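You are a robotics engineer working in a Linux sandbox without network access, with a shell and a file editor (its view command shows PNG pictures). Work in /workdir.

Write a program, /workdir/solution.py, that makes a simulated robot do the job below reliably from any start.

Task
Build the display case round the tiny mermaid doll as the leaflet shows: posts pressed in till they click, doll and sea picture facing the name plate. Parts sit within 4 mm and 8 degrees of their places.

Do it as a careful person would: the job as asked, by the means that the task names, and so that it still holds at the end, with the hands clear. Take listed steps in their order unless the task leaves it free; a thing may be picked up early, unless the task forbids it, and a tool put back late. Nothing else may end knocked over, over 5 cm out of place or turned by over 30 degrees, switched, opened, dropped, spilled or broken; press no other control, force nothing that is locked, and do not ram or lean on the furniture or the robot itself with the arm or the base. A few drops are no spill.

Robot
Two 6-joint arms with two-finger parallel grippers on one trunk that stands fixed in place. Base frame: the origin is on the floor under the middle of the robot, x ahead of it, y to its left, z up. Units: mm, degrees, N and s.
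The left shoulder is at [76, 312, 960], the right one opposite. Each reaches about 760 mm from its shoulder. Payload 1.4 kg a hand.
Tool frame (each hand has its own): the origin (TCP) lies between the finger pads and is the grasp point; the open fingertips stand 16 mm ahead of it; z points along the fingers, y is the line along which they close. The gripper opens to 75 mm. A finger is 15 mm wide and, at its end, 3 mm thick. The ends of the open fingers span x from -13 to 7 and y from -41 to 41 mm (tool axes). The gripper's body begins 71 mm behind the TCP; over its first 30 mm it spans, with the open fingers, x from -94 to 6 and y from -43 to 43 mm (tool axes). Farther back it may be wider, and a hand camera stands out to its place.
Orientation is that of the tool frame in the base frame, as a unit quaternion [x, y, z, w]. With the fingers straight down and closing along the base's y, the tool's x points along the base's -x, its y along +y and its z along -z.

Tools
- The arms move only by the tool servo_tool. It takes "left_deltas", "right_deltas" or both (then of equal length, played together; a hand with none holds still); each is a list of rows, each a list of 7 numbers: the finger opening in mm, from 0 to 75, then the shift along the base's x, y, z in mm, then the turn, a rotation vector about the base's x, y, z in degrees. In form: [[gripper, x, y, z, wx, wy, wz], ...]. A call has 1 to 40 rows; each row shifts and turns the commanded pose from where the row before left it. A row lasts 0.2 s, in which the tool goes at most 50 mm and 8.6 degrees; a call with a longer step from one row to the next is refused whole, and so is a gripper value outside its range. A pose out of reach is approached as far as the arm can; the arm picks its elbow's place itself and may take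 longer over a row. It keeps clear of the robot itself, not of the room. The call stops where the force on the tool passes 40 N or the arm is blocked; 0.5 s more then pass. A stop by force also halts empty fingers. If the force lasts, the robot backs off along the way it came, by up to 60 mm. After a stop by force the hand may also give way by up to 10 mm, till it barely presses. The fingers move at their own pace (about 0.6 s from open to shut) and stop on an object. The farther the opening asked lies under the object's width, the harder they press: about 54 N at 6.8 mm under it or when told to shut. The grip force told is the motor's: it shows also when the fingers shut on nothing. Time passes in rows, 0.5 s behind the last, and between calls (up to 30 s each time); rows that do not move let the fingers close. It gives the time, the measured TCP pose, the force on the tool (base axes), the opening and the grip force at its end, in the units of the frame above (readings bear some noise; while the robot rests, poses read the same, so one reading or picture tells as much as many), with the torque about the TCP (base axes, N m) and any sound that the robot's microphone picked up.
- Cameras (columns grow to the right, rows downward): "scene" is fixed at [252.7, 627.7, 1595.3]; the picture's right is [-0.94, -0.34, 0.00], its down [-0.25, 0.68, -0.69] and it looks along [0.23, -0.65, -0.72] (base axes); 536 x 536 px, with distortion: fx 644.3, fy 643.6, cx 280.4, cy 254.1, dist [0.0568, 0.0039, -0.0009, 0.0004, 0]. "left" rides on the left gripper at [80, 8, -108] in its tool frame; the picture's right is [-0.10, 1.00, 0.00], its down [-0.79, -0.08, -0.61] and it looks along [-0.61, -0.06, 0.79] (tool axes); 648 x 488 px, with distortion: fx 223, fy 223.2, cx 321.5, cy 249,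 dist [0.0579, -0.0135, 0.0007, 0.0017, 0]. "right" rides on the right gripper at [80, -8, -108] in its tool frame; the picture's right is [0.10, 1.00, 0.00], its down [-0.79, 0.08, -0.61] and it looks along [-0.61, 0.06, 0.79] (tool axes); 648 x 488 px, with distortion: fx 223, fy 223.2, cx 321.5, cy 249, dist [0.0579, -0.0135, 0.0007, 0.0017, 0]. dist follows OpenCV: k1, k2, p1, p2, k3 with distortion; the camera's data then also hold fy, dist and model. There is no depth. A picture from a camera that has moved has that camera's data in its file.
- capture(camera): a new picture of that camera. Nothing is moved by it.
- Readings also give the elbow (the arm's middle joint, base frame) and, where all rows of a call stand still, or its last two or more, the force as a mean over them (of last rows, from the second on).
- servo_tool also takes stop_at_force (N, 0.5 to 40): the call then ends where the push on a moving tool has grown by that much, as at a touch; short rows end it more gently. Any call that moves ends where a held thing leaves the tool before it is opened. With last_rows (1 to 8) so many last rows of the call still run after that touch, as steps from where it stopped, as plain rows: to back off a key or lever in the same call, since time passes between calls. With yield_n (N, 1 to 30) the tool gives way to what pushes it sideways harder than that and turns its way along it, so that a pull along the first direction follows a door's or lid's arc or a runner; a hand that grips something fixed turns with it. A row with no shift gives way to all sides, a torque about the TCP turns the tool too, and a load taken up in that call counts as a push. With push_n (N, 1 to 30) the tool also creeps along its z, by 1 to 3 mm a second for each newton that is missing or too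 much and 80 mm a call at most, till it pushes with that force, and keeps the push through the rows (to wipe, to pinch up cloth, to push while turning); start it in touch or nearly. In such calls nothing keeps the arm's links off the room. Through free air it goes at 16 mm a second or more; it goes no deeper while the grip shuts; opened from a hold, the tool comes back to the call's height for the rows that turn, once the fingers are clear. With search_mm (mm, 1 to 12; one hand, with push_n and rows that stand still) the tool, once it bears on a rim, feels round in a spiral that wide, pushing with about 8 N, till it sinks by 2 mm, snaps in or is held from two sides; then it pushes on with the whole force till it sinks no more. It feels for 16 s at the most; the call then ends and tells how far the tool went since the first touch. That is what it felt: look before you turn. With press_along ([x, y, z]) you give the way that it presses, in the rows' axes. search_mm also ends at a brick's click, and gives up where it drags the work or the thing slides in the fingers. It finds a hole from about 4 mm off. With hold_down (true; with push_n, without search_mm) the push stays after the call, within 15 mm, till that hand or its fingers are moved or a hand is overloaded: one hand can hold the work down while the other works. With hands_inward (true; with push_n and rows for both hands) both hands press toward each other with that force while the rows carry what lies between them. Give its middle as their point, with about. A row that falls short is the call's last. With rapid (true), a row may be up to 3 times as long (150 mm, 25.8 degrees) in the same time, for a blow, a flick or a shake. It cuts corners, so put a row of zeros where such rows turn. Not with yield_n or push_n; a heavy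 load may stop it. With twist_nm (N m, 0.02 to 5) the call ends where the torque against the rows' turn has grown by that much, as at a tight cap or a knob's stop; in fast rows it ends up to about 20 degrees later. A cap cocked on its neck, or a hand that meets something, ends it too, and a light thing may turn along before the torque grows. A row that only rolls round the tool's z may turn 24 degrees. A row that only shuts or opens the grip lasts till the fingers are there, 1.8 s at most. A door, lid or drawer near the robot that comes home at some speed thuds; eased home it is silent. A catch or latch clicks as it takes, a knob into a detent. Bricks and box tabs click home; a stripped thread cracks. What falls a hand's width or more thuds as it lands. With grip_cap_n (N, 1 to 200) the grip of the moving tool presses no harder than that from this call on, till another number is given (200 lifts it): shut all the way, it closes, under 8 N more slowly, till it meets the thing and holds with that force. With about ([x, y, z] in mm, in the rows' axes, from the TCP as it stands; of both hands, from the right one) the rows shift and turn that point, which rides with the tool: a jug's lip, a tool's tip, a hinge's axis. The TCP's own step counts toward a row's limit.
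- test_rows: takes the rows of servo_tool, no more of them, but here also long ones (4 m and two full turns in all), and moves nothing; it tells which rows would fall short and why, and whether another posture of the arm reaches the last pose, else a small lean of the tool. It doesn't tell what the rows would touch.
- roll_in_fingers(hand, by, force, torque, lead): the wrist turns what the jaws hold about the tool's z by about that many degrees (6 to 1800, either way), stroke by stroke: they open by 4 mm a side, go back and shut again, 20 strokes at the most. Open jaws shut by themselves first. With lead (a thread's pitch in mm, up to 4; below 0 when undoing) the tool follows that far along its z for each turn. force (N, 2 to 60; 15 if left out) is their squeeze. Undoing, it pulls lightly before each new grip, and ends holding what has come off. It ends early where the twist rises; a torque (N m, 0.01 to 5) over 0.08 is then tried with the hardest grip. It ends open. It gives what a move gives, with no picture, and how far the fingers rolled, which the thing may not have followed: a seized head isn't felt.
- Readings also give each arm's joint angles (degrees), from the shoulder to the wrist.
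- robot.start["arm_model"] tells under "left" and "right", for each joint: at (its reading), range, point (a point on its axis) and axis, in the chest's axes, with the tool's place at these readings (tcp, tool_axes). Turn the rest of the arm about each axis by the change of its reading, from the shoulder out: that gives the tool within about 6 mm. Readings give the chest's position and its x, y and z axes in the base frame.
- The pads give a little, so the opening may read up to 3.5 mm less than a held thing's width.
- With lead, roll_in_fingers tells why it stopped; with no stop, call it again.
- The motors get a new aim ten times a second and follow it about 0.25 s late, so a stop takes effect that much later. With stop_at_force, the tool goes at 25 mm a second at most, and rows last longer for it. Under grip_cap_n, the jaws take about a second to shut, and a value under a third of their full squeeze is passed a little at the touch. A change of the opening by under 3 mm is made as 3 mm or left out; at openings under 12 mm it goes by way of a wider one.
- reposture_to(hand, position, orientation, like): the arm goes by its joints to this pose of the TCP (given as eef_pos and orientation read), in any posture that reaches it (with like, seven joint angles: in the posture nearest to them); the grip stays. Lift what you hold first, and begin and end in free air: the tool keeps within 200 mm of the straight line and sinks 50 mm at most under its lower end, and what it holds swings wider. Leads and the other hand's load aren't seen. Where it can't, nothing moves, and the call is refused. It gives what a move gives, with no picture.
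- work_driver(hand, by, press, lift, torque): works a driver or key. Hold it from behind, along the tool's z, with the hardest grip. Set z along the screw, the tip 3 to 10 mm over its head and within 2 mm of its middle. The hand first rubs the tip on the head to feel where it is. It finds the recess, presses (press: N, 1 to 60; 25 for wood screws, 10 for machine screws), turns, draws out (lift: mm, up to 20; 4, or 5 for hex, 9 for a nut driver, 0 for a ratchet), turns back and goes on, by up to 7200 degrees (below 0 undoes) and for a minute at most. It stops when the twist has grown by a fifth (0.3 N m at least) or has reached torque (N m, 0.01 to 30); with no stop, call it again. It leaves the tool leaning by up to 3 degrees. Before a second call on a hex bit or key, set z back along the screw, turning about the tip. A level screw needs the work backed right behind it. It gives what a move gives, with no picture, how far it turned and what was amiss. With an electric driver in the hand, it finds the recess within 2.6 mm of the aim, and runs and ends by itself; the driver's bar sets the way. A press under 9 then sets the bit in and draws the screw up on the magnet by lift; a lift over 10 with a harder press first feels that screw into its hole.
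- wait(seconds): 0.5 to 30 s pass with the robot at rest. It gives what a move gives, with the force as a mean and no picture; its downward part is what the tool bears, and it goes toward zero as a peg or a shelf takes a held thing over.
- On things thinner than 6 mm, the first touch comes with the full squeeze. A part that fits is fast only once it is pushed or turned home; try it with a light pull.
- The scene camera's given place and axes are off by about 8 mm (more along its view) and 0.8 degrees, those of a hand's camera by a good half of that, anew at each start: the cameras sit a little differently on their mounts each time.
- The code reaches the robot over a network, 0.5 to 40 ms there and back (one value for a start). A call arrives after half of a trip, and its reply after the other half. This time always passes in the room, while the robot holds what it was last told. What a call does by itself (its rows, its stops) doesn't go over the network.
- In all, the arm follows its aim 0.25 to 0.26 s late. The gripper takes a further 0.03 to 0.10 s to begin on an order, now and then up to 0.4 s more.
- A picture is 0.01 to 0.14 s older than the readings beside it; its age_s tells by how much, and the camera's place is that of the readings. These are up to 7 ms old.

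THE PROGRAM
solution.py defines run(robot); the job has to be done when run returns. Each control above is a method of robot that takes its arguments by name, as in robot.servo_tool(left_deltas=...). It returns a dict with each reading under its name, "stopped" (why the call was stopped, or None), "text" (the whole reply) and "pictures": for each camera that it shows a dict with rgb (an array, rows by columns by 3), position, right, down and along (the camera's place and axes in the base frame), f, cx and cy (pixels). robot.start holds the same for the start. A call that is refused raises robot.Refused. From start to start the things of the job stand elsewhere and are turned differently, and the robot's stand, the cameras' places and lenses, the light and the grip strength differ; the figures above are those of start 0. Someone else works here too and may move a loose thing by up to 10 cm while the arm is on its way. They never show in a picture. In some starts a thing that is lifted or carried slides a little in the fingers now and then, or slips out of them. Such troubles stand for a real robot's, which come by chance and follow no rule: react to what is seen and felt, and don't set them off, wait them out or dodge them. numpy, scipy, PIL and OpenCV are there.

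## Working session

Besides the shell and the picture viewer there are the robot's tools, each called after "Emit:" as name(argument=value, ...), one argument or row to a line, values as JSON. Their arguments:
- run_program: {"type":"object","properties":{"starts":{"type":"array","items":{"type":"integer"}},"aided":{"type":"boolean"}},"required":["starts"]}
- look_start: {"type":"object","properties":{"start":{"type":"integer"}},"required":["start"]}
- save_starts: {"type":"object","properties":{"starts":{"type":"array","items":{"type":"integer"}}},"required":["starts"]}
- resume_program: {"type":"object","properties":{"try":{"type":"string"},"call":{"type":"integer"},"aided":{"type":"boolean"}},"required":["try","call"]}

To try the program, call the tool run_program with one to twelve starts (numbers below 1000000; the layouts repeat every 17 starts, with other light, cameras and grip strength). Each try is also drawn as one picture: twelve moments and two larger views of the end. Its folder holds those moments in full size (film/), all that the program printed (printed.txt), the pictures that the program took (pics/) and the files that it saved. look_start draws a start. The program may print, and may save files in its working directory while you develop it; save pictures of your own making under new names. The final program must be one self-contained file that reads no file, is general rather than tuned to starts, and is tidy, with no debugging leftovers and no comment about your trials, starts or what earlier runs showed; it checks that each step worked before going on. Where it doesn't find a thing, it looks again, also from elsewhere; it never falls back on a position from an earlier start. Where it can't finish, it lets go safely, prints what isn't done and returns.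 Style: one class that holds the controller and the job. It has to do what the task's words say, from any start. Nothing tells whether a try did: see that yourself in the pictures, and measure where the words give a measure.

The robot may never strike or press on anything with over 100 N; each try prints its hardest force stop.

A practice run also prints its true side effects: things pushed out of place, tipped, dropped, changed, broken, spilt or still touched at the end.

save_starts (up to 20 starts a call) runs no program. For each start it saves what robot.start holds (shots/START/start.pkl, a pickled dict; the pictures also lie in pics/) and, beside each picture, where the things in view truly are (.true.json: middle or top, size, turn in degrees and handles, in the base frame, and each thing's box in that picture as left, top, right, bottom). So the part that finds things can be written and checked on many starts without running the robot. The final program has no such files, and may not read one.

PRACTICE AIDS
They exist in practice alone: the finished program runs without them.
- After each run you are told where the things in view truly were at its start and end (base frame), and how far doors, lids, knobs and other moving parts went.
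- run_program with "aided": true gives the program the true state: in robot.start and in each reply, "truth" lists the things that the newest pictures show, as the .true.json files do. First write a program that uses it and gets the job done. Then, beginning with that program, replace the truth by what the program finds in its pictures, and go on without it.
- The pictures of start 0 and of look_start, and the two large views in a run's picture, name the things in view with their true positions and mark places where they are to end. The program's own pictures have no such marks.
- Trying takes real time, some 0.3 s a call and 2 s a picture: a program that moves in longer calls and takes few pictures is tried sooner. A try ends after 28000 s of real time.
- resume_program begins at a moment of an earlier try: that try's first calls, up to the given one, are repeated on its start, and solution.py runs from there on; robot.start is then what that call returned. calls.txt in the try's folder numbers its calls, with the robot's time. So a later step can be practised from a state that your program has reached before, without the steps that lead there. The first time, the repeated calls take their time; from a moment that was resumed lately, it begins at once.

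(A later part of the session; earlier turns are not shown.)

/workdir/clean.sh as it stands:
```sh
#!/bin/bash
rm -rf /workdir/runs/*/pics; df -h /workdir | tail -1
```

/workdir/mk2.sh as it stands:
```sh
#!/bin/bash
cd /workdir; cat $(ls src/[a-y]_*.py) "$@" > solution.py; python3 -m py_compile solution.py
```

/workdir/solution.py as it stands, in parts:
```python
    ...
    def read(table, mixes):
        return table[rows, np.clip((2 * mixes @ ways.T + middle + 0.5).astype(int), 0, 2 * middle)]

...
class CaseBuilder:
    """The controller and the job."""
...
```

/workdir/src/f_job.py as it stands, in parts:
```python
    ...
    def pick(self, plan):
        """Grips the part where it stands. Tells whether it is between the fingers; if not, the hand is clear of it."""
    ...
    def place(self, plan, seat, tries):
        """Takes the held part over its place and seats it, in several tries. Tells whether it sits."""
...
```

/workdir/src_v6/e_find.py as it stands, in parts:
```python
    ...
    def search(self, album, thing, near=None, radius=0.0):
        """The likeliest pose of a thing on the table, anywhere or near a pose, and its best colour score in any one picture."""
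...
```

Emit:
run_program(
  starts=[58,60,62,63,64,65],
  aided=true,
)

```text
start 58: the program ran to its end; ended at 619 s after 548 calls; force stops 0; side effects: none; picture: runs/034_start58/film.png
truly, at the start (base frame, mm): case plinth middle [398.0, 117.0, 741.0], turned -99.0 degrees; sea backdrop middle [560.0, 273.0, 791.0], turned -90.0 degrees; clear pane middle [515.0, 272.0, 791.0], turned -90.0 degrees; clear pane middle [470.0, 272.0, 791.0], turned -90.0 degrees; clear pane middle [425.0, 272.0, 791.0], turned -90.0 degrees; tiny mermaid doll middle [312.0, -9.0, 778.0], turned -148.0 degrees; case lid middle [576.0, -6.0, 749.0], turned -99.0 degrees; grooved post middle [403.0, 3.0, 800.0], turned -99.0 degrees; grooved post middle [458.0, -6.0, 800.0], turned -99.0 degrees; grooved post middle [396.0, -41.0, 800.0], turned -99.0 degrees; grooved post middle [451.0, -49.0, 800.0], turned -99.0 degrees; post block middle [427.0, -23.0, 739.0], turned -99.0 degrees; slotted block middle [492.0, 272.0, 740.0], turned -90.0 degrees; closed laptop middle [514.0, 499.0, 738.0], turned -9.0 degrees
truly, at the end (base frame, mm): case plinth middle [398.0, 117.0, 741.0], turned -99.0 degrees; clear pane middle [391.0, 67.0, 808.0], turned -9.0 degrees; clear pane middle [407.0, 166.0, 808.0], turned -10.0 degrees; tiny mermaid doll middle [399.0, 116.0, 794.0], turned -99.0 degrees; case lid middle [399.0, 117.0, 880.0], turned -99.0 degrees; grooved post middle [440.0, 60.0, 804.0], turned -99.0 degrees; grooved post middle [357.0, 174.0, 804.0], turned -7.0 degrees; grooved post middle [456.0, 159.0, 804.0], turned -9.0 degrees; photo printer middle [544.0, 593.0, 783.0], turned -9.0 degrees; closed laptop middle [514.0, 499.0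, 738.0], turned -9.0 degrees; slotted block middle [493.0, 272.0, 740.0], turned -90.0 degrees
The display case is built.
VERDICT PASS

start 60: the program ran to its end; ended at 626 s after 594 calls; force stops 0; side effects: none; picture: runs/034_start60/film.png
truly, at the start (base frame, mm): case plinth middle [399.0, 264.0, 741.0], turned -54.0 degrees; sea backdrop middle [371.0, 457.0, 791.0], turned -45.0 degrees; clear pane middle [339.0, 425.0, 791.0], turned -45.0 degrees; clear pane middle [308.0, 393.0, 791.0], turned -45.0 degrees; clear pane middle [276.0, 362.0, 791.0], turned -45.0 degrees; tiny mermaid doll middle [463.0, 90.0, 778.0], turned 54.0 degrees; case lid middle [612.0, 303.0, 749.0], turned -54.0 degrees; grooved post middle [489.0, 194.0, 800.0], turned -72.0 degrees; grooved post middle [542.0, 211.0, 800.0], turned -72.0 degrees; grooved post middle [502.0, 152.0, 800.0], turned -72.0 degrees; grooved post middle [555.0, 169.0, 800.0], turned -72.0 degrees; slotted block middle [324.0, 409.0, 740.0], turned -45.0 degrees; closed laptop middle [211.0, 616.0, 738.0], turned 36.0 degrees; photo printer middle [165.0, 704.0, 783.0], turned 36.0 degrees; post block middle [522.0, 181.0, 739.0], turned -72.0 degrees
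truly, at the end (base frame, mm): case plinth middle [400.0, 265.0, 741.0], turned -54.0 degrees; sea backdrop middle [441.0, 293.0, 808.0], turned -54.0 degrees; clear pane middle [371.0, 305.0, 808.0], turned 36.0 degrees; clear pane middle [429.0, 224.0, 808.0], turned 36.0 degrees; clear pane middle [359.0, 235.0, 808.0], turned -54.0 degrees; tiny mermaid doll middle [400.0, 264.0, 794.0], turned -57.0 degrees; case lid middle [401.0, 264.0, 880.0], turned -54.0 degrees; grooved post middle [469.0, 253.0, 804.0], turned -54.0 degrees; grooved post middle [330.0, 276.0, 804.0], turned -54.0 degrees; grooved post middle [411.0, 334.0, 804.0], turned 36.0 degrees; grooved post middle [388.0, 195.0, 804.0], turned -144.0 degrees; closed laptop middle [211.0, 616.0, 738.0], turned 36.0 degrees; slotted block middle [323.0, 409.0, 740.0], turned -45.0 degrees; photo printer middle [165.0, 704.0, 783.0], turned 36.0 degrees
The display case is built.
VERDICT PASS doll[ 0.8 -0.6 -0.5]y-3t0

start 62: the program ran to its end; ended at 675 s after 589 calls; force stops 0; side effects: none; picture: runs/034_start62/film.png
truly, at the start (base frame, mm): case plinth middle [398.0, 117.0, 741.0], turned -99.0 degrees; sea backdrop middle [583.0, 243.0, 791.0], turned -94.0 degrees; clear pane middle [539.0, 246.0, 791.0], turned -94.0 degrees; clear pane middle [494.0, 249.0, 791.0], turned -94.0 degrees; clear pane middle [449.0, 252.0, 791.0], turned -94.0 degrees; tiny mermaid doll middle [324.0, 0.0, 778.0], turned -65.0 degrees; case lid middle [576.0, -7.0, 749.0], turned -99.0 degrees; grooved post middle [409.0, -1.0, 800.0], turned -106.0 degrees; grooved post middle [463.0, -16.0, 800.0], turned -106.0 degrees; grooved post middle [397.0, -43.0, 800.0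], turned -106.0 degrees; grooved post middle [451.0, -58.0, 800.0], turned -106.0 degrees; slotted block middle [516.0, 248.0, 740.0], turned -94.0 degrees; post block middle [430.0, -30.0, 739.0], turned -106.0 degrees; closed laptop middle [514.0, 499.0, 738.0], turned -9.0 degrees
truly, at the end (base frame, mm): case plinth middle [399.0, 117.0, 741.0], turned -99.0 degrees; sea backdrop middle [448.0, 109.0, 808.0], turned -99.0 degrees; clear pane middle [391.0, 67.0, 808.0], turned -9.0 degrees; clear pane middle [349.0, 125.0, 808.0], turned -99.0 degrees; tiny mermaid doll middle [399.0, 116.0, 794.0], turned -99.0 degrees; case lid middle [399.0, 116.0, 880.0], turned -99.0 degrees; grooved post middle [440.0, 60.0, 804.0], turned -99.0 degrees; grooved post middle [341.0, 75.0, 804.0], turned -99.0 degrees; grooved post middle [357.0, 174.0, 804.0], turned -99.0 degrees; photo printer middle [544.0, 593.0, 783.0], turned -9.0 degrees; closed laptop middle [514.0, 499.0, 738.0], turned -9.0 degrees
The display case is built.
VERDICT PASS

start 63: the program ran to its end; ended at 788 s after 772 calls; force stops 0; side effects: none; picture: runs/034_start63/film.png
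truly, at the start (base frame, mm): case plinth middle [434.0, 11.0, 741.0], turned -99.0 degrees; sea backdrop middle [590.0, 154.0, 791.0], turned -106.0 degrees; clear pane middle [547.0, 166.0, 791.0], turned -106.0 degrees; clear pane middle [504.0, 178.0, 791.0], turned -106.0 degrees; clear pane middle [460.0, 190.0, 791.0], turned -106.0 degrees; tiny mermaid doll middle [364.0, -114.0, 778.0], turned -69.0 degrees; case lid middle [609.0, -106.0, 749.0], turned -101.0 degrees; grooved post middle [438.0, -103.0, 800.0], turned -99.0 degrees; grooved post middle [493.0, -112.0, 800.0], turned -99.0 degrees; grooved post middle [431.0, -147.0, 800.0], turned -99.0 degrees; grooved post middle [487.0, -155.0, 800.0], turned -99.0 degrees; post block middle [462.0, -129.0, 739.0], turned -99.0 degrees; photo printer middle [579.0, 487.0, 783.0], turned -9.0 degrees; closed laptop middle [550.0, 393.0, 738.0], turned -9.0 degrees
truly, at the end (base frame, mm): case plinth middle [434.0, 11.0, 741.0], turned -99.0 degrees; sea backdrop middle [484.0, 3.0, 808.0], turned -99.0 degrees; clear pane middle [442.0, 61.0, 808.0], turned -9.0 degrees; clear pane middle [385.0, 19.0, 808.0], turned -99.0 degrees; tiny mermaid doll middle [435.0, 11.0, 794.0], turned -100.0 degrees; case lid middle [435.0, 12.0, 880.0], turned -99.0 degrees; grooved post middle [491.0, 53.0, 804.0], turned -8.0 degrees; grooved post middle [377.0, -31.0, 804.0], turned -8.0 degrees; grooved post middle [392.0, 68.0, 804.0], turned -98.0 degrees; photo printer middle [579.0, 487.0, 783.0], turned -9.0 degrees; closed laptop middle [550.0, 393.0, 738.0], turned -9.0 degrees
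The display case is built.
VERDICT PASS

start 64: the program ran to its end; ended at 765 s after 751 calls; force stops 0; side effects: none; picture: runs/034_start64/film.png
truly, at the start (base frame, mm): case plinth middle [434.0, -60.0, 741.0], turned -99.0 degrees; sea backdrop middle [543.0, 97.0, 791.0], turned -97.0 degrees; clear pane middle [498.0, 103.0, 791.0], turned -97.0 degrees; clear pane middle [454.0, 108.0, 791.0], turned -97.0 degrees; clear pane middle [409.0, 114.0, 791.0], turned -97.0 degrees; tiny mermaid doll middle [355.0, -170.0, 778.0], turned -45.0 degrees; case lid middle [612.0, -183.0, 749.0], turned -99.0 degrees; grooved post middle [433.0, -171.0, 800.0], turned -102.0 degrees; grooved post middle [488.0, -183.0, 800.0], turned -102.0 degrees; grooved post middle [424.0, -214.0, 800.0], turned -102.0 degrees; grooved post middle [479.0, -226.0, 800.0], turned -102.0 degrees; photo printer middle [579.0, 416.0, 783.0], turned -9.0 degrees; closed laptop middle [550.0, 322.0, 738.0], turned -9.0 degrees
truly, at the end (base frame, mm): case plinth middle [434.0, -60.0, 741.0], turned -99.0 degrees; clear pane middle [442.0, -11.0, 808.0], turned -9.0 degrees; tiny mermaid doll middle [435.0, -59.0, 794.0], turned -98.0 degrees; case lid middle [435.0, -59.0, 880.0], turned -99.0 degrees; grooved post middle [392.0, -3.0, 804.0], turned -98.0 degrees; grooved post middle [491.0, -18.0, 804.0], turned 171.0 degrees; photo printer middle [579.0, 416.0, 783.0], turned -9.0 degrees
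The display case is built.
VERDICT PASS

start 65: the program ran to its end; ended at 641 s after 590 calls; force stops 0; side effects: none; picture: runs/034_start65/film.png
truly, at the start (base frame, mm): case plinth middle [434.0, 81.0, 741.0], turned -99.0 degrees; sea backdrop middle [545.0, 244.0, 791.0], turned -97.0 degrees; clear pane middle [500.0, 250.0, 791.0], turned -97.0 degrees; clear pane middle [456.0, 256.0, 791.0], turned -97.0 degrees; clear pane middle [411.0, 262.0, 791.0], turned -97.0 degrees; tiny mermaid doll middle [363.0, -43.0, 778.0], turned -69.0 degrees; case lid middle [612.0, -42.0, 749.0], turned -99.0 degrees; grooved post middle [441.0, -35.0, 800.0], turned -90.0 degrees; grooved post middle [497.0, -35.0, 800.0], turned -90.0 degrees; grooved post middle [441.0, -79.0, 800.0], turned -90.0 degrees; grooved post middle [497.0, -79.0, 800.0], turned -90.0 degrees; photo printer middle [579.0, 557.0, 783.0], turned -9.0 degrees; closed laptop middle [550.0, 464.0, 738.0], turned -9.0 degrees; slotted block middle [478.0, 253.0, 740.0], turned -97.0 degrees
truly, at the end (base frame, mm): case plinth middle [434.0, 82.0, 741.0], turned -99.0 degrees; sea backdrop middle [483.0, 73.0, 808.0], turned -99.0 degrees; clear pane middle [441.0, 131.0, 808.0], turned -9.0 degrees; clear pane middle [385.0, 90.0, 808.0], turned -99.0 degrees; case lid middle [435.0, 82.0, 880.0], turned -99.0 degrees; grooved post middle [491.0, 123.0, 804.0], turned -8.0 degrees; grooved post middle [377.0, 40.0, 804.0], turned -9.0 degrees; grooved post middle [392.0, 139.0, 804.0], turned -99.0 degrees; photo printer middle [579.0, 557.0, 783.0], turned -9.0 degrees; closed laptop middle [550.0, 464.0, 738.0], turned -9.0 degrees; slotted block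 middle [473.0, 253.0, 740.0], turned -95.0 degrees
The display case is built.
VERDICT PASS
```

```bash
cd /workdir && ./clean.sh; python3 sm.py 034 | grep -v ': [LP]*S[LV]*$' | grep -v '^ *$' | cut -c1-300
```

```text
/dev/vda        252G   14G   68G  17% /
## runs/034_start58
???????c??c??c??c?
left pane 399.9: LLPoLLLSV
right pane 452.4: P?SV
lid 564.9: P?SV
   END 619.2 10
   VERDICT PASS
## runs/034_start60
???????c?o?c??c??c?
left back post 70.1: PLsSV
sea backdrop 192.8: PoooL?LoLLLSV
doll 248.4: ?PLLSV
left front post 305.2: PLsSV
left pane 409.9: LPoLLLLSV
right pane 462.2: PoLSV
lid 568.7: PL?SV
   END 625.6 10
   VERDICT PASS doll[ 0.8 -0.6 -0.5]y-3t0
## runs/034_start62
??????????c?o?c??c?L?c?
sea backdrop 205.9: -----PLLLLRPLLLLSLcV
right pane 496.2: L?LLPLLLSLLV
front pane 551.6: LPLLLRpPSV
lid 629.2: LP?SV
   END 674.9 10
   VERDICT PASS
## runs/034_start63
??? [left hand out of reach, approached as far as the arm can: row 17] ?????c??c??c??c?
right back post 149.8: PsSV
sea backdrop 238.9: ------LPLLLLLLRPLLLLSV
doll 339.1: PLsssSV
front pane 652.5: LPLLRPSV
lid 738.5: P?SLV
   END 788.0 10
   VERDICT PASS
## runs/034_start64
??????c??c??c??c?
right back post 125.3: PLLsoLSLV
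sea backdrop 189.7: -PLLLRLLPLLSV
doll 276.3: LPsSV
left pane 462.0: PLsLLLSV
right pane 529.7: LPssSV
front pane 637.9: oLLPoLRPSV
lid 707.7: LP?SV
   END 765.1 10
   VERDICT PASS
## runs/034_start65
??????????c??c??c??c?
sea backdrop 209.1: LLLPLLLLLRLPSV
front pane 517.9: LLPLLLRPSV
   END 641.3 10
   VERDICT PASS
```

```bash
cd /workdir && cat > t50.py <<'E'
# OFF / LOOSE of the held part between pick and place
import sys,glob,re
for d in sorted(sum([glob.glob(f'runs/{r}*') for r in sys.argv[1:]],[])):
    plan=None;on=False
    for l in open(d+'/log.txt'):
        if l.startswith('choose') and '-> [' in l: plan=re.search(r'-> \[(.*?) (left|right) (.*?) rooms',l)
        if l.startswith('pick(') and 'True' in l: on=True;ev=[];n=0
        elif l.startswith(('place(','slide_rack')) and on:
            on=False
            if ev and l.startswith('place'): print(d[5:].replace('_start',':'),plan[1],plan[2][0],plan[3],*ev[:5])
        elif on and l.startswith('  track'):
            n+=1; nm=plan[1]
            m=re.search('LOOSE:'+nm+r'(\[.*?\])',l); o=re.search('OFF.*?'+nm+r'(\[.*?\]y\S*)',l)
            if o: ev.append(f"{n}O"+re.sub(r'[ .]+',' ',o[1]))
            elif m and max(abs(int(x)) for x in m[1][1:-1].split())>3: ev.append(f"{n}L"+re.sub(' +',' ',m[1]))
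E
python3 t50.py 031 032 033 034 | cut -c1-200
```

```text
031:46 pane 1 l az-0 ln30 x0 z105 2O[2 6 5 ]y-0t5 3O[-4 1 5 ]y-0t6
031:50 backdrop l az-0 ln30 x0 z98 7O[ 2 -3 3 ]y-0t1 8O[ 2 -3 3 ]y-0t1 9O[ 1 -3 6 ]y0t1 10O[ 1 -3 10 ]y0t1 11O[ 1 -3 4 ]y0t0
031:61 doll r az90 ln25 x0 z85 2L[ 3 -4 1 -3 -2 0]
032:52 pane 2 l az-0 ln30 x0 z98 5O[-0 1 5 ]y0t2 6L[ 3 0 -5 0 -2 0]
032:52 pane 0 l az180 ln25 x0 z98 2O[-0 -0 4 ]y0t2 3O[1 3 5 ]y0t2
032:54 backdrop r az180 ln40 x0 z105 14L[ 4 0 2 0 -2 0]
032:54 pane 2 l az-0 ln35 x0 z98 7O[-4 2 -1 ]y-0t0 9O[-4 1 -1 ]y0t0
032:56 backdrop l az-0 ln55 x8 z105 16L[-4 0 1 0 2 0]
032:56 pane 2 l az-0 ln30 x0 z98 1O[0 2 5 ]y1t5 2O[0 2 5 ]y1t5 3O[0 2 6 ]y-0t1 4L[ 2 0 -6 0 -2 0]
032:56 pane 1 l az-0 ln35 x0 z105 3O[-2 -7 9 ]y1t5 4O[-1 -9 5 ]y1t5 5L[-18 0 -5 0 9 0]
032:56 pane 0 l az-0 ln30 x0 z98 1O[1 1 4 ]y-0t1
033:59 pane 2 l az-0 ln30 x0 z98 5O[-4 1 0 ]y0t0 7L[-5 0 0 0 4 0] 8L[ 5 0 0 0 -4 0]
033:59 pane 1 l az-0 ln30 x0 z98 3O[-2 -0 5 ]y-0t2 4L[ 6 0 -5 0 -3 0]
033:59 lid r az45 ln45 x0 z31 5L[ 0 0 -4 -1 0 1]
033:72 pane 1 l az-0 ln30 x0 z98 1O[1 2 6 ]y-0t2 2O[0 1 4 ]y0t2 3O[0 1 5 ]y0t1 4L[ 1 0 -4 0 -1 0] 5O[-3 2 -2 ]y-0t0
033:72 pane 0 l az180 ln25 x0 z98 1O[0 1 4 ]y-1t4
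033:73 pane 1 l az-0 ln30 x0 z98 1O[1 2 4 ]y1t1 2O[1 2 4 ]y1t1 3O[0 1 5 ]y-0t0 4L[ 1 0 -4 0 -1 0]
033:73 pane 2 l az-0 ln35 x0 z98 1O[1 3 7 ]y0t2 2O[1 3 7 ]y0t2 3O[-1 1 8 ]y-0t2 4L[ 4 0 -7 0 -3 0]
034:58 pane 1 l az-0 ln30 x0 z98 5O[-1 0 8 ]y-0t1
034:58 pane 0 l az-0 ln30 x0 z98 10L[ 4 0 1 0 -2 0]
034:60 backdrop l az-0 ln30 x0 z98 1O[-1 -1 4 ]y0t1 2O[-1 0 4 ]y0t1 4O[ 1 -2 4 ]y-0t1 7O[ 0 -1 4 ]y0t1
034:60 pane 2 l az-0 ln30 x0 z98 1O[-1 1 6 ]y0t2 2L[-4 0 -5 0 1 0]
034:60 pane 1 l az-0 ln30 x0 z98 1O[-2 0 4 ]y0t2
034:60 lid l az-45 ln25 x0 z31 1L[ 0 0 -6 0 0 0]
034:63 backdrop l az-0 ln50 x0 z105 18L[-4 0 1 0 2 0]
034:64 pane 2 l az-0 ln35 x0 z98 5L[-5 0 0 0 3 0] 13L[-5 0 0 0 3 0]
```

Emit:
run_program(
  starts=[66,67,69,70,71,74],
  aided=true,
)

```text
start 66: the program ran to its end; ended at 731 s after 652 calls; force stops 0; side effects: none; picture: runs/035_start66/film.png
truly, at the start (base frame, mm): case plinth middle [436.0, 80.0, 741.0], turned -101.0 degrees; sea backdrop middle [565.0, 238.0, 791.0], turned -94.0 degrees; clear pane middle [521.0, 242.0, 791.0], turned -94.0 degrees; clear pane middle [476.0, 245.0, 791.0], turned -94.0 degrees; clear pane middle [431.0, 248.0, 791.0], turned -94.0 degrees; tiny mermaid doll middle [346.0, -78.0, 778.0], turned 128.0 degrees; case lid middle [612.0, -42.0, 749.0], turned -99.0 degrees; grooved post middle [436.0, -32.0, 800.0], turned -97.0 degrees; grooved post middle [492.0, -40.0, 800.0], turned -97.0 degrees; grooved post middle [430.0, -76.0, 800.0], turned -97.0 degrees; grooved post middle [486.0, -83.0, 800.0], turned -97.0 degrees; post block middle [461.0, -58.0, 739.0], turned -97.0 degrees; closed laptop middle [550.0, 464.0, 738.0], turned -9.0 degrees; photo printer middle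 [579.0, 558.0, 783.0], turned -9.0 degrees; slotted block middle [498.0, 243.0, 740.0], turned -94.0 degrees
truly, at the end (base frame, mm): case plinth middle [436.0, 80.0, 741.0], turned -101.0 degrees; sea backdrop middle [485.0, 71.0, 808.0], turned -101.0 degrees; clear pane middle [446.0, 129.0, 808.0], turned -11.0 degrees; tiny mermaid doll middle [437.0, 80.0, 794.0], turned -101.0 degrees; case lid middle [437.0, 80.0, 880.0], turned -101.0 degrees; grooved post middle [495.0, 120.0, 804.0], turned -11.0 degrees; grooved post middle [397.0, 138.0, 804.0], turned -100.0 degrees; photo printer middle [579.0, 558.0, 783.0], turned -9.0 degrees; closed laptop middle [550.0, 464.0, 738.0], turned -9.0 degrees
The display case is built.
VERDICT PASS

start 67: the program ran to its end; ended at 615 s after 560 calls; force stops 0; side effects: none; picture: runs/035_start67/film.png
truly, at the start (base frame, mm): case plinth middle [399.0, 264.0, 741.0], turned -54.0 degrees; sea backdrop middle [403.0, 484.0, 791.0], turned -44.0 degrees; clear pane middle [372.0, 451.0, 791.0], turned -44.0 degrees; clear pane middle [341.0, 419.0, 791.0], turned -44.0 degrees; clear pane middle [310.0, 386.0, 791.0], turned -44.0 degrees; tiny mermaid doll middle [432.0, 126.0, 778.0], turned -21.0 degrees; case lid middle [612.0, 303.0, 749.0], turned -54.0 degrees; grooved post middle [483.0, 187.0, 800.0], turned -54.0 degrees; grooved post middle [528.0, 220.0, 800.0], turned -54.0 degrees; grooved post middle [509.0, 151.0, 800.0], turned -54.0 degrees; grooved post middle [554.0, 184.0, 800.0], turned -54.0 degrees; photo printer middle [165.0, 704.0, 783.0], turned 36.0 degrees; closed laptop middle [211.0, 616.0, 738.0], turned 36.0 degrees; slotted block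 middle [357.0, 435.0, 740.0], turned -44.0 degrees
truly, at the end (base frame, mm): case plinth middle [399.0, 264.0, 741.0], turned -54.0 degrees; sea backdrop middle [439.0, 294.0, 808.0], turned -54.0 degrees; clear pane middle [429.0, 224.0, 808.0], turned 36.0 degrees; clear pane middle [370.0, 304.0, 808.0], turned 36.0 degrees; clear pane middle [358.0, 235.0, 808.0], turned -54.0 degrees; tiny mermaid doll middle [398.0, 264.0, 794.0], turned -54.0 degrees; case lid middle [401.0, 264.0, 880.0], turned -54.0 degrees; grooved post middle [469.0, 253.0, 804.0], turned 36.0 degrees; grooved post middle [388.0, 194.0, 804.0], turned -54.0 degrees; grooved post middle [410.0, 334.0, 804.0], turned 36.0 degrees; grooved post middle [329.0, 275.0, 804.0], turned -54.0 degrees; closed laptop middle [211.0, 616.0, 738.0], turned 36.0 degrees; slotted block middle [357.0, 435.0, 740.0], turned -44.0 degrees; photo printer middle [165.0, 704.0, 783.0], turned 36.0 degrees
The display case is built.
VERDICT PASS lid[ 1.2  1.6 -0.5]y0t0

start 69: the program ran to its end; ended at 762 s after 710 calls; force stops 0; side effects: none; picture: runs/035_start69/film.png
truly, at the start (base frame, mm): case plinth middle [434.0, 82.0, 741.0], turned -99.0 degrees; sea backdrop middle [563.0, 211.0, 791.0], turned -110.0 degrees; clear pane middle [521.0, 227.0, 791.0], turned -110.0 degrees; clear pane middle [479.0, 243.0, 791.0], turned -110.0 degrees; clear pane middle [437.0, 258.0, 791.0], turned -110.0 degrees; tiny mermaid doll middle [359.0, -36.0, 778.0], turned -67.0 degrees; case lid middle [612.0, -35.0, 749.0], turned -97.0 degrees; grooved post middle [438.0, -32.0, 800.0], turned -99.0 degrees; grooved post middle [493.0, -41.0, 800.0], turned -99.0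 degrees; grooved post middle [431.0, -76.0, 800.0], turned -99.0 degrees; grooved post middle [486.0, -85.0, 800.0], turned -99.0 degrees; post block middle [462.0, -59.0, 739.0], turned -99.0 degrees; closed laptop middle [550.0, 464.0, 738.0], turned -9.0 degrees; photo printer middle [579.0, 558.0, 783.0], turned -9.0 degrees
truly, at the end (base frame, mm): case plinth middle [434.0, 82.0, 741.0], turned -99.0 degrees; sea backdrop middle [484.0, 74.0, 808.0], turned -99.0 degrees; clear pane middle [441.0, 131.0, 808.0], turned -9.0 degrees; clear pane middle [385.0, 90.0, 808.0], turned 81.0 degrees; tiny mermaid doll middle [434.0, 82.0, 794.0], turned -100.0 degrees; case lid middle [434.0, 81.0, 880.0], turned -99.0 degrees; grooved post middle [491.0, 123.0, 804.0], turned -8.0 degrees; grooved post middle [377.0, 40.0, 804.0], turned -9.0 degrees; grooved post middle [475.0, 25.0, 804.0], turned -9.0 degrees; grooved post middle [392.0, 139.0, 804.0], turned -99.0 degrees; photo printer middle [579.0, 558.0, 783.0], turned -9.0 degrees; closed laptop middle [550.0, 464.0, 738.0], turned -9.0 degrees
The display case is built.
VERDICT PASS

start 70: the program ran to its end; ended at 613 s after 527 calls; force stops 0; side effects: none; picture: runs/035_start70/film.png
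truly, at the start (base frame, mm): case plinth middle [399.0, 264.0, 741.0], turned -54.0 degrees; sea backdrop middle [417.0, 474.0, 791.0], turned -58.0 degrees; clear pane middle [379.0, 450.0, 791.0], turned -58.0 degrees; clear pane middle [341.0, 426.0, 791.0], turned -58.0 degrees; clear pane middle [303.0, 402.0, 791.0], turned -58.0 degrees; tiny mermaid doll middle [418.0, 121.0, 778.0], turned -97.0 degrees; case lid middle [612.0, 303.0, 749.0], turned -54.0 degrees; grooved post middle [495.0, 209.0, 800.0], turned -79.0 degrees; grooved post middle [550.0, 219.0, 800.0], turned -79.0 degrees; grooved post middle [503.0, 166.0, 800.0], turned -79.0 degrees; grooved post middle [558.0, 176.0, 800.0], turned -79.0 degrees; slotted block middle [360.0, 438.0, 740.0], turned -58.0 degrees; closed laptop middle [211.0, 616.0, 738.0], turned 36.0 degrees; post block middle [526.0, 193.0, 739.0], turned -79.0 degrees; photo printer middle [165.0, 704.0, 783.0], turned 36.0 degrees
truly, at the end (base frame, mm): case plinth middle [399.0, 264.0, 741.0], turned -54.0 degrees; sea backdrop middle [439.0, 294.0, 808.0], turned -54.0 degrees; clear pane middle [370.0, 304.0, 808.0], turned 36.0 degrees; clear pane middle [429.0, 224.0, 808.0], turned 36.0 degrees; clear pane middle [358.0, 235.0, 808.0], turned -54.0 degrees; tiny mermaid doll middle [399.0, 265.0, 794.0], turned -54.0 degrees; case lid middle [399.0, 263.0, 880.0], turned -54.0 degrees; grooved post middle [469.0, 253.0, 804.0], turned -54.0 degrees; grooved post middle [329.0, 275.0, 804.0], turned -54.0 degrees; grooved post middle [410.0, 334.0, 804.0], turned 36.0 degrees; grooved post middle [388.0, 194.0, 804.0], turned -144.0 degrees; closed laptop middle [211.0, 616.0, 738.0], turned 36.0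 degrees; slotted block middle [360.0, 438.0, 740.0], turned -58.0 degrees; photo printer middle [165.0, 704.0, 783.0], turned 36.0 degrees
The display case is built.
VERDICT PASS

start 71: the program ran to its end; ended at 722 s after 677 calls; force stops 0; side effects: none; picture: runs/035_start71/film.png
truly, at the start (base frame, mm): case plinth middle [434.0, -60.0, 741.0], turned -99.0 degrees; sea backdrop middle [598.0, 68.0, 791.0], turned -103.0 degrees; clear pane middle [554.0, 78.0, 791.0], turned -103.0 degrees; clear pane middle [511.0, 88.0, 791.0], turned -103.0 degrees; clear pane middle [467.0, 98.0, 791.0], turned -103.0 degrees; tiny mermaid doll middle [354.0, -174.0, 778.0], turned 112.0 degrees; case lid middle [612.0, -183.0, 749.0], turned -99.0 degrees; grooved post middle [438.0, -174.0, 800.0], turned -99.0 degrees; grooved post middle [493.0, -183.0, 800.0], turned -99.0 degrees; grooved post middle [431.0, -217.0, 800.0], turned -99.0 degrees; grooved post middle [486.0, -226.0, 800.0], turned -99.0 degrees; slotted block middle [533.0, 83.0, 740.0], turned -103.0 degrees; closed laptop middle [550.0, 322.0, 738.0], turned -9.0 degrees; post block middle [462.0, -200.0, 739.0], turned -99.0 degrees
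truly, at the end (base frame, mm): case plinth middle [434.0, -60.0, 741.0], turned -99.0 degrees; sea backdrop middle [483.0, -68.0, 808.0], turned -99.0 degrees; clear pane middle [441.0, -11.0, 808.0], turned -9.0 degrees; tiny mermaid doll middle [435.0, -59.0, 794.0], turned -97.0 degrees; case lid middle [435.0, -59.0, 880.0], turned -99.0 degrees; grooved post middle [392.0, -3.0, 804.0], turned -99.0 degrees; grooved post middle [491.0, -18.0, 804.0], turned 171.0 degrees; grooved post middle [377.0, -101.0, 804.0], turned -99.0 degrees; photo printer middle [579.0, 416.0, 783.0], turned -9.0 degrees
The display case is built.
VERDICT PASS

start 74: the program ran to its end; ended at 688 s after 622 calls; force stops 0; side effects: none; picture: runs/035_start74/film.png
truly, at the start (base frame, mm): case plinth middle [434.0, 152.0, 741.0], turned -99.0 degrees; sea backdrop middle [559.0, 307.0, 791.0], turned -86.0 degrees; clear pane middle [514.0, 303.0, 791.0], turned -86.0 degrees; clear pane middle [469.0, 300.0, 791.0], turned -86.0 degrees; clear pane middle [424.0, 297.0, 791.0], turned -86.0 degrees; tiny mermaid doll middle [363.0, 38.0, 778.0], turned -62.0 degrees; case lid middle [612.0, 29.0, 749.0], turned -99.0 degrees; grooved post middle [438.0, 38.0, 800.0], turned -99.0 degrees; grooved post middle [493.0, 30.0, 800.0], turned -99.0 degrees; grooved post middle [431.0, -5.0, 800.0], turned -99.0 degrees; grooved post middle [486.0, -14.0, 800.0], turned -99.0 degrees; post block middle [462.0, 12.0, 739.0], turned -99.0 degrees; closed laptop middle [550.0, 534.0, 738.0], turned -9.0 degrees
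truly, at the end (base frame, mm): case plinth middle [434.0, 152.0, 741.0], turned -99.0 degrees; sea backdrop middle [483.0, 145.0, 808.0], turned -99.0 degrees; clear pane middle [441.0, 201.0, 808.0], turned -9.0 degrees; clear pane middle [426.0, 103.0, 808.0], turned -9.0 degrees; clear pane middle [384.0, 161.0, 808.0], turned -99.0 degrees; tiny mermaid doll middle [433.0, 152.0, 794.0], turned -99.0 degrees; case lid middle [433.0, 152.0, 880.0], turned -99.0 degrees; grooved post middle [475.0, 95.0, 804.0], turned -99.0 degrees; grooved post middle [392.0, 210.0, 804.0], turned -9.0 degrees; grooved post middle [491.0, 194.0, 804.0], turned -9.0 degrees; grooved post middle [376.0, 111.0, 804.0], turned -98.0 degrees; closed laptop middle [550.0, 534.0, 738.0], turned -9.0 degrees; photo printer middle [579.0, 628.0, 783.0], turned -9.0 degrees; slotted block middle [489.0, 306.0, 740.0], turned -85.0 degrees
The display case is built.
VERDICT PASS
```

```bash
cd /workdir && ./clean.sh; python3 sm.py 035 | grep -v ': [LP]*S[LV]*$' | grep -v '^ *$' | cut -c1-300
```

```text
/dev/vda        252G   15G   67G  18% /
## runs/035_start66
???????c?o?co?o?co?o?co?o
left back post 80.8: LPoLSV
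right back post 144.6: LPLSoLV
sea backdrop 196.0: -LLPLRLLPSV
doll 285.4: LLPLLLLsLLLLSV
left front post 364.8: PLLsSLV
right pane 543.6: P?LLSV
front pane 596.0: LLPLRPoLLSV
lid 672.3: LPL?SV
   END 731.1 10
   VERDICT PASS
## runs/035_start67
???????c??c??c??c?
left pane 380.4: ?PLLsSV
right pane 450.3: LPoLLSV
lid 556.2: P?SV
   END 615.3 10
   VERDICT PASS lid[ 1.2  1.6 -0.5]y0t0
## runs/035_start69
????????c??c??c??c?
sea backdrop 191.5: ---------LLPLLLLLLLRLLLPSV
left front post 339.1: LPsLSV
right pane 509.7: PoLSV
front pane 576.3: PLRPoLLLsSV
lid 699.7: LPo?SV
   END 762.2 10
   VERDICT PASS
## runs/035_start70
??? [left hand out of reach, approached as far as the arm can: row 18] ????c??c??c??c?
doll 238.6: L?P?SV
right front post 335.0: LPsSV
left pane 392.9: ?PLSV
right pane 450.7: ?P?SV
lid 562.6: P?LLSV
   END 612.8 10
   VERDICT PASS
## runs/035_start71
??????c??c??c??c?
sea backdrop 184.6: ------LPLLLLLLLRPLSV
left pane 449.0: LPoLSV
right pane 502.5: LPoooLSV
front pane 560.2: PLLRLPLLLLLLLLLLSV
lid 655.9: P?SV
   END 721.8 10
   VERDICT PASS
## runs/035_start74
???????c??c??c??c?
sea backdrop 189.0: LLPLLRLPLSV
front pane 556.8: PLRPSV
lid 630.1: LP?LLSV
   END 687.9 10
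   VERDICT PASS
```

```bash
cd /workdir && cat > src/z_run.py <<'E'


def run(robot):
    CaseBuilder(robot).run()
E
./mk2.sh src/z_run.py && wc -l solution.py && awk 'length>130{print FILENAME": "FNR": "length": "$0}' src/[a-y]_*.py | grep -v '^src/dev' | cut -c1-260; python3 -m pyflakes solution.py 2>&1 | head -3; python3 - <<'E'
import ast,re,collections
src=open('/workdir/solution.py').read(); t=ast.parse(src)
names=[n.name for n in ast.walk(t) if isinstance(n,ast.FunctionDef)]+[x.id for n in t.body if isinstance(n,ast.Assign) for g in n.targets for x in ast.walk(g) if isinstance(x,ast.Name)]
print('unused:',[n for n in names if len(re.findall(r'\b'+n+r'\b',src))<2])
E
```

```text
1826 solution.py
src/a_head.py: 335: 146:     slots = [edge(a + middle, b + middle, UP, UP, 5, -out) for middle in grid((0,), SLOTS, (19.8,)) for out, _, a, b in sides(47, 2.05) if out[1]]
src/a_head.py: 366: 133:     return shape([ring(17, 12.5), ring(17, 1.9, upright=True)], (15.5, 15.5, 0, 14), (15, 12, 14, 72), (11, 12, 72, 97), lumps=lumps)
src/a_head.py: 445: 134:     "plinth": [probes("velvet", grid((0, -9, 9), (0, -9, 9), (17,))), probes("walnut", np.r_[border(61, 61, 22), border(30, 30, 22)]),
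src/a_head.py: 488: 143:     "pane": handling(PANE_HEIGHT, (15, 8, 22, 30, 38, 45), (0, 180), 30, (0, 8, -8, 16, -16, 22, -22), opening=20, widths=(0.7, 5), weight=0.3,
src/a_head.py: 613: 132:         density, moment = (5 * blur * gaussian_filter1d(trust(strengths) * each, 2 * blur, mode="constant") for each in (1, places))
src/b_track.py: 164: 133:         screens = [(poses[t.name], t.shape.boxes, -0.4 if t is own else 0.2 if own and (t is own.parent or t.parent is own) else 1.0)
src/b_track.py: 189: 144:                 targets.append(Record(thing=thing, edges=edges, tinted=thing.shape.clear, ways=adjoint(back) @ (self.ways(thing) - camera_ways),
src/b_track.py: 190: 137:                                       pose_of=lambda change, thing=thing: inv(self.camera(pic.arm, change)) @ self.where(thing, change)))
src/b_track.py: 199: 140:         look = lambda reach: [edge_peaks(pic, target.pose_of(unchanged), target.edges[::every], reach, target.tinted) for target in targets]
src/b_track.py: 259: 148:         doubts = [self.mishap(root) / 4 for root in self.known() if root.parent is None and root.name in [self.root(t.thing).name for t in targets]]
src/b_track.py: 276: 137:         """What share of the edges of a thing and its opaque contents lay in place in an arm's last picture, or in the better of both."""
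src/c_move.py: 114: 138:         """Pushes at a pose with a force along a way. Each motor aims ahead by its share of the load, so the soft wrist keeps its line."""
src/d_plan.py: 56: 137:             return upright(postures) > min(0.85, upright(ends) - 0.1) and (self.clearance(arm, postures, around, load=load) > need).all()
src/d_plan.py: 128: 134:                 seen = np.mean([self.unhidden(arm.view, pose @ self.lens(arm), points, poses, own, clear) for clear in (True, False)])
src/d_plan.py: 142: 138:                 options += [Record(thing=thing, arm=arm, grip=how.grips[k], rise=rises[k], base=base, goal=goal, how=how, entry=how.entry,
src/d_plan.py: 143: 145:                                    rooms=(at_start[k], at_goal[k]), worth=how.likings[k] - 40 / at_start[k] - 60 / at_goal[k] - 3 * thing.misses)
src/d_plan.py: 153: 143:                 arounds[thing.name] = self.surroundings(arm, [t.name for t in skipped], with_arm=False), self.surroundings(arm, with_arm=False)
src/e_find.py: 28: 131:         chance = sum(in_view(pic, carry(view, spots)) * likeness(pic, groups[0].colour, carry(view, spots)) for pic, view in views)
src/e_find.py: 33: 140:         poses = hunt(lambda poses: (colours(poses) ** 2).sum(0), poses @ inv(about), about, (5, 5, 0, 0, 0, 12), self.random, (1, 0.6, 0.4))
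src/e_find.py: 46: 141:         return self.cov.copy(), [(arm, arm.errors) for arm in self.arms], [(t, t.pose, t.missing, t.tally.copy()) for t in self.kit.values()]
src/e_find.py: 72: 134:             self.refit(thing, [thing.pose @ spin(z=turn) for turn in range(15, 360, 15)], self.doubt(thing, (2, 2, 0, 0, 0, 6)), pics)
src/e_find.py: 96: 155:             doubt, targets = self.doubt(plinth, shrink * np.array([20, 3, 3, 4, 4, 4]), line_of_sight), self.targets(pic, [plinth] + self.contents(plinth))
src/e_find.py: 125: 139:             ways = np.vstack([adjoint(inv(plinth.pose)) @ (self.ways(plinth) - self.camera_ways(self.taker(pic))) for pic, _ in sightings])
src/e_find.py: 202: 132:         raise RuntimeError("I can't make out the " + ", ".join(t.name for t in self.kit.values() if t.missing or not t.front_known))
src/e_find.py: 223: 132:             poses = [shift(*slide * down) @ spin(y=swing) @ thing.pose for slide, swing in grid(np.arange(-8, 33, 8), span(30, 10))]
src/f_job.py: 209: 133:             if self.match(plan.thing) > 0.6 and (np.abs([norm(miss[:2]), miss[2], norm(miss[3:5]), miss[5]]) < plan.how.slack).all():
src/f_job.py: 272: 134:             poses = [shift(*-distance * (plinth @ spin(z=bearing))[:3, 1]) @ start @ spin(z=turn) for bearing in (0, 6, -12, 12, -24)]
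src/f_job.py: 273: 132:             yield from [pose for pose in poses if room(pose) > min(room(start) - 1, 16) and carry(inv(plinth), pose[:3, 3])[1] > -55
python3.13: No module named pyflakes
unused: ['__init__']
```

```bash
cd /workdir && ls && wc -l src/*.py solution.py && cat src/z_run.py && awk 'length>130{print FILENAME": "FNR": "length}' src/[a-y]_*.py
```

```text
__pycache__
ba.py
cal017.pkl
cal27.pkl
cal30.pkl
cal48.pkl
calA.pkl
calB.pkl
cams.pkl
clean.sh
dev.py
dfit.py
dl.py
e.py
ed.py
fing.py
geom.pkl
k0.py
kin.py
lg.sh
lib.py
mk.sh
mk2.sh
o1.txt
o2.txt
ov.py
p1.py
p17.sh
p2.py
p3.py
pics
rp.py
runs
shots
sm.py
solution.py
src
src_v1
src_v2
src_v3
src_v4
src_v5
src_v6
start0
t1.py
t10.py
t11.py
t12.py
t13.py
t14.py
t15.py
t16.py
t17.py
t18.py
t19.py
t2.py
t20.py
t21.py
t22.py
t23.py
t24.py
t25.py
t26.py
t27.py
t28.py
t29.py
t3.py
t30.py
t31.py
t32.py
t33.py
t34.py
t35.py
t36.py
t37.py
t38.py
t39.py
t4.py
t40.py
t41.py
t42.py
t43.py
t44.py
t45.py
t46.py
t47.py
t48.py
t49.py
t5.py
t50.py
t6.py
t7.py
t8.py
t9.py
v
vis.py
vw.py
   687 src/a_head.py
   279 src/b_track.py
   123 src/c_move.py
   165 src/d_plan.py
   107 src/dev_base.py
    34 src/dev_e1.py
     6 src/dev_e2.py
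    13 src/dev_e3.py
    27 src/dev_e4.py
    14 src/dev_e5.py
    30 src/dev_t.py
   239 src/e_find.py
   329 src/f_job.py
     4 src/z_run.py
  1826 solution.py
  3883 total


def run(robot):
    CaseBuilder(robot).run()
src/a_head.py: 335: 146
src/a_head.py: 366: 133
src/a_head.py: 445: 134
src/a_head.py: 488: 143
src/a_head.py: 613: 132
src/b_track.py: 164: 133
src/b_track.py: 189: 144
src/b_track.py: 190: 137
src/b_track.py: 199: 140
src/b_track.py: 259: 148
src/b_track.py: 276: 137
src/c_move.py: 114: 138
src/d_plan.py: 56: 137
src/d_plan.py: 128: 134
src/d_plan.py: 142: 138
src/d_plan.py: 143: 145
src/d_plan.py: 153: 143
src/e_find.py: 28: 131
src/e_find.py: 33: 140
src/e_find.py: 46: 141
src/e_find.py: 72: 134
src/e_find.py: 96: 155
src/e_find.py: 125: 139
src/e_find.py: 202: 132
src/e_find.py: 223: 132
src/f_job.py: 209: 133
src/f_job.py: 272: 134
src/f_job.py: 273: 132
```

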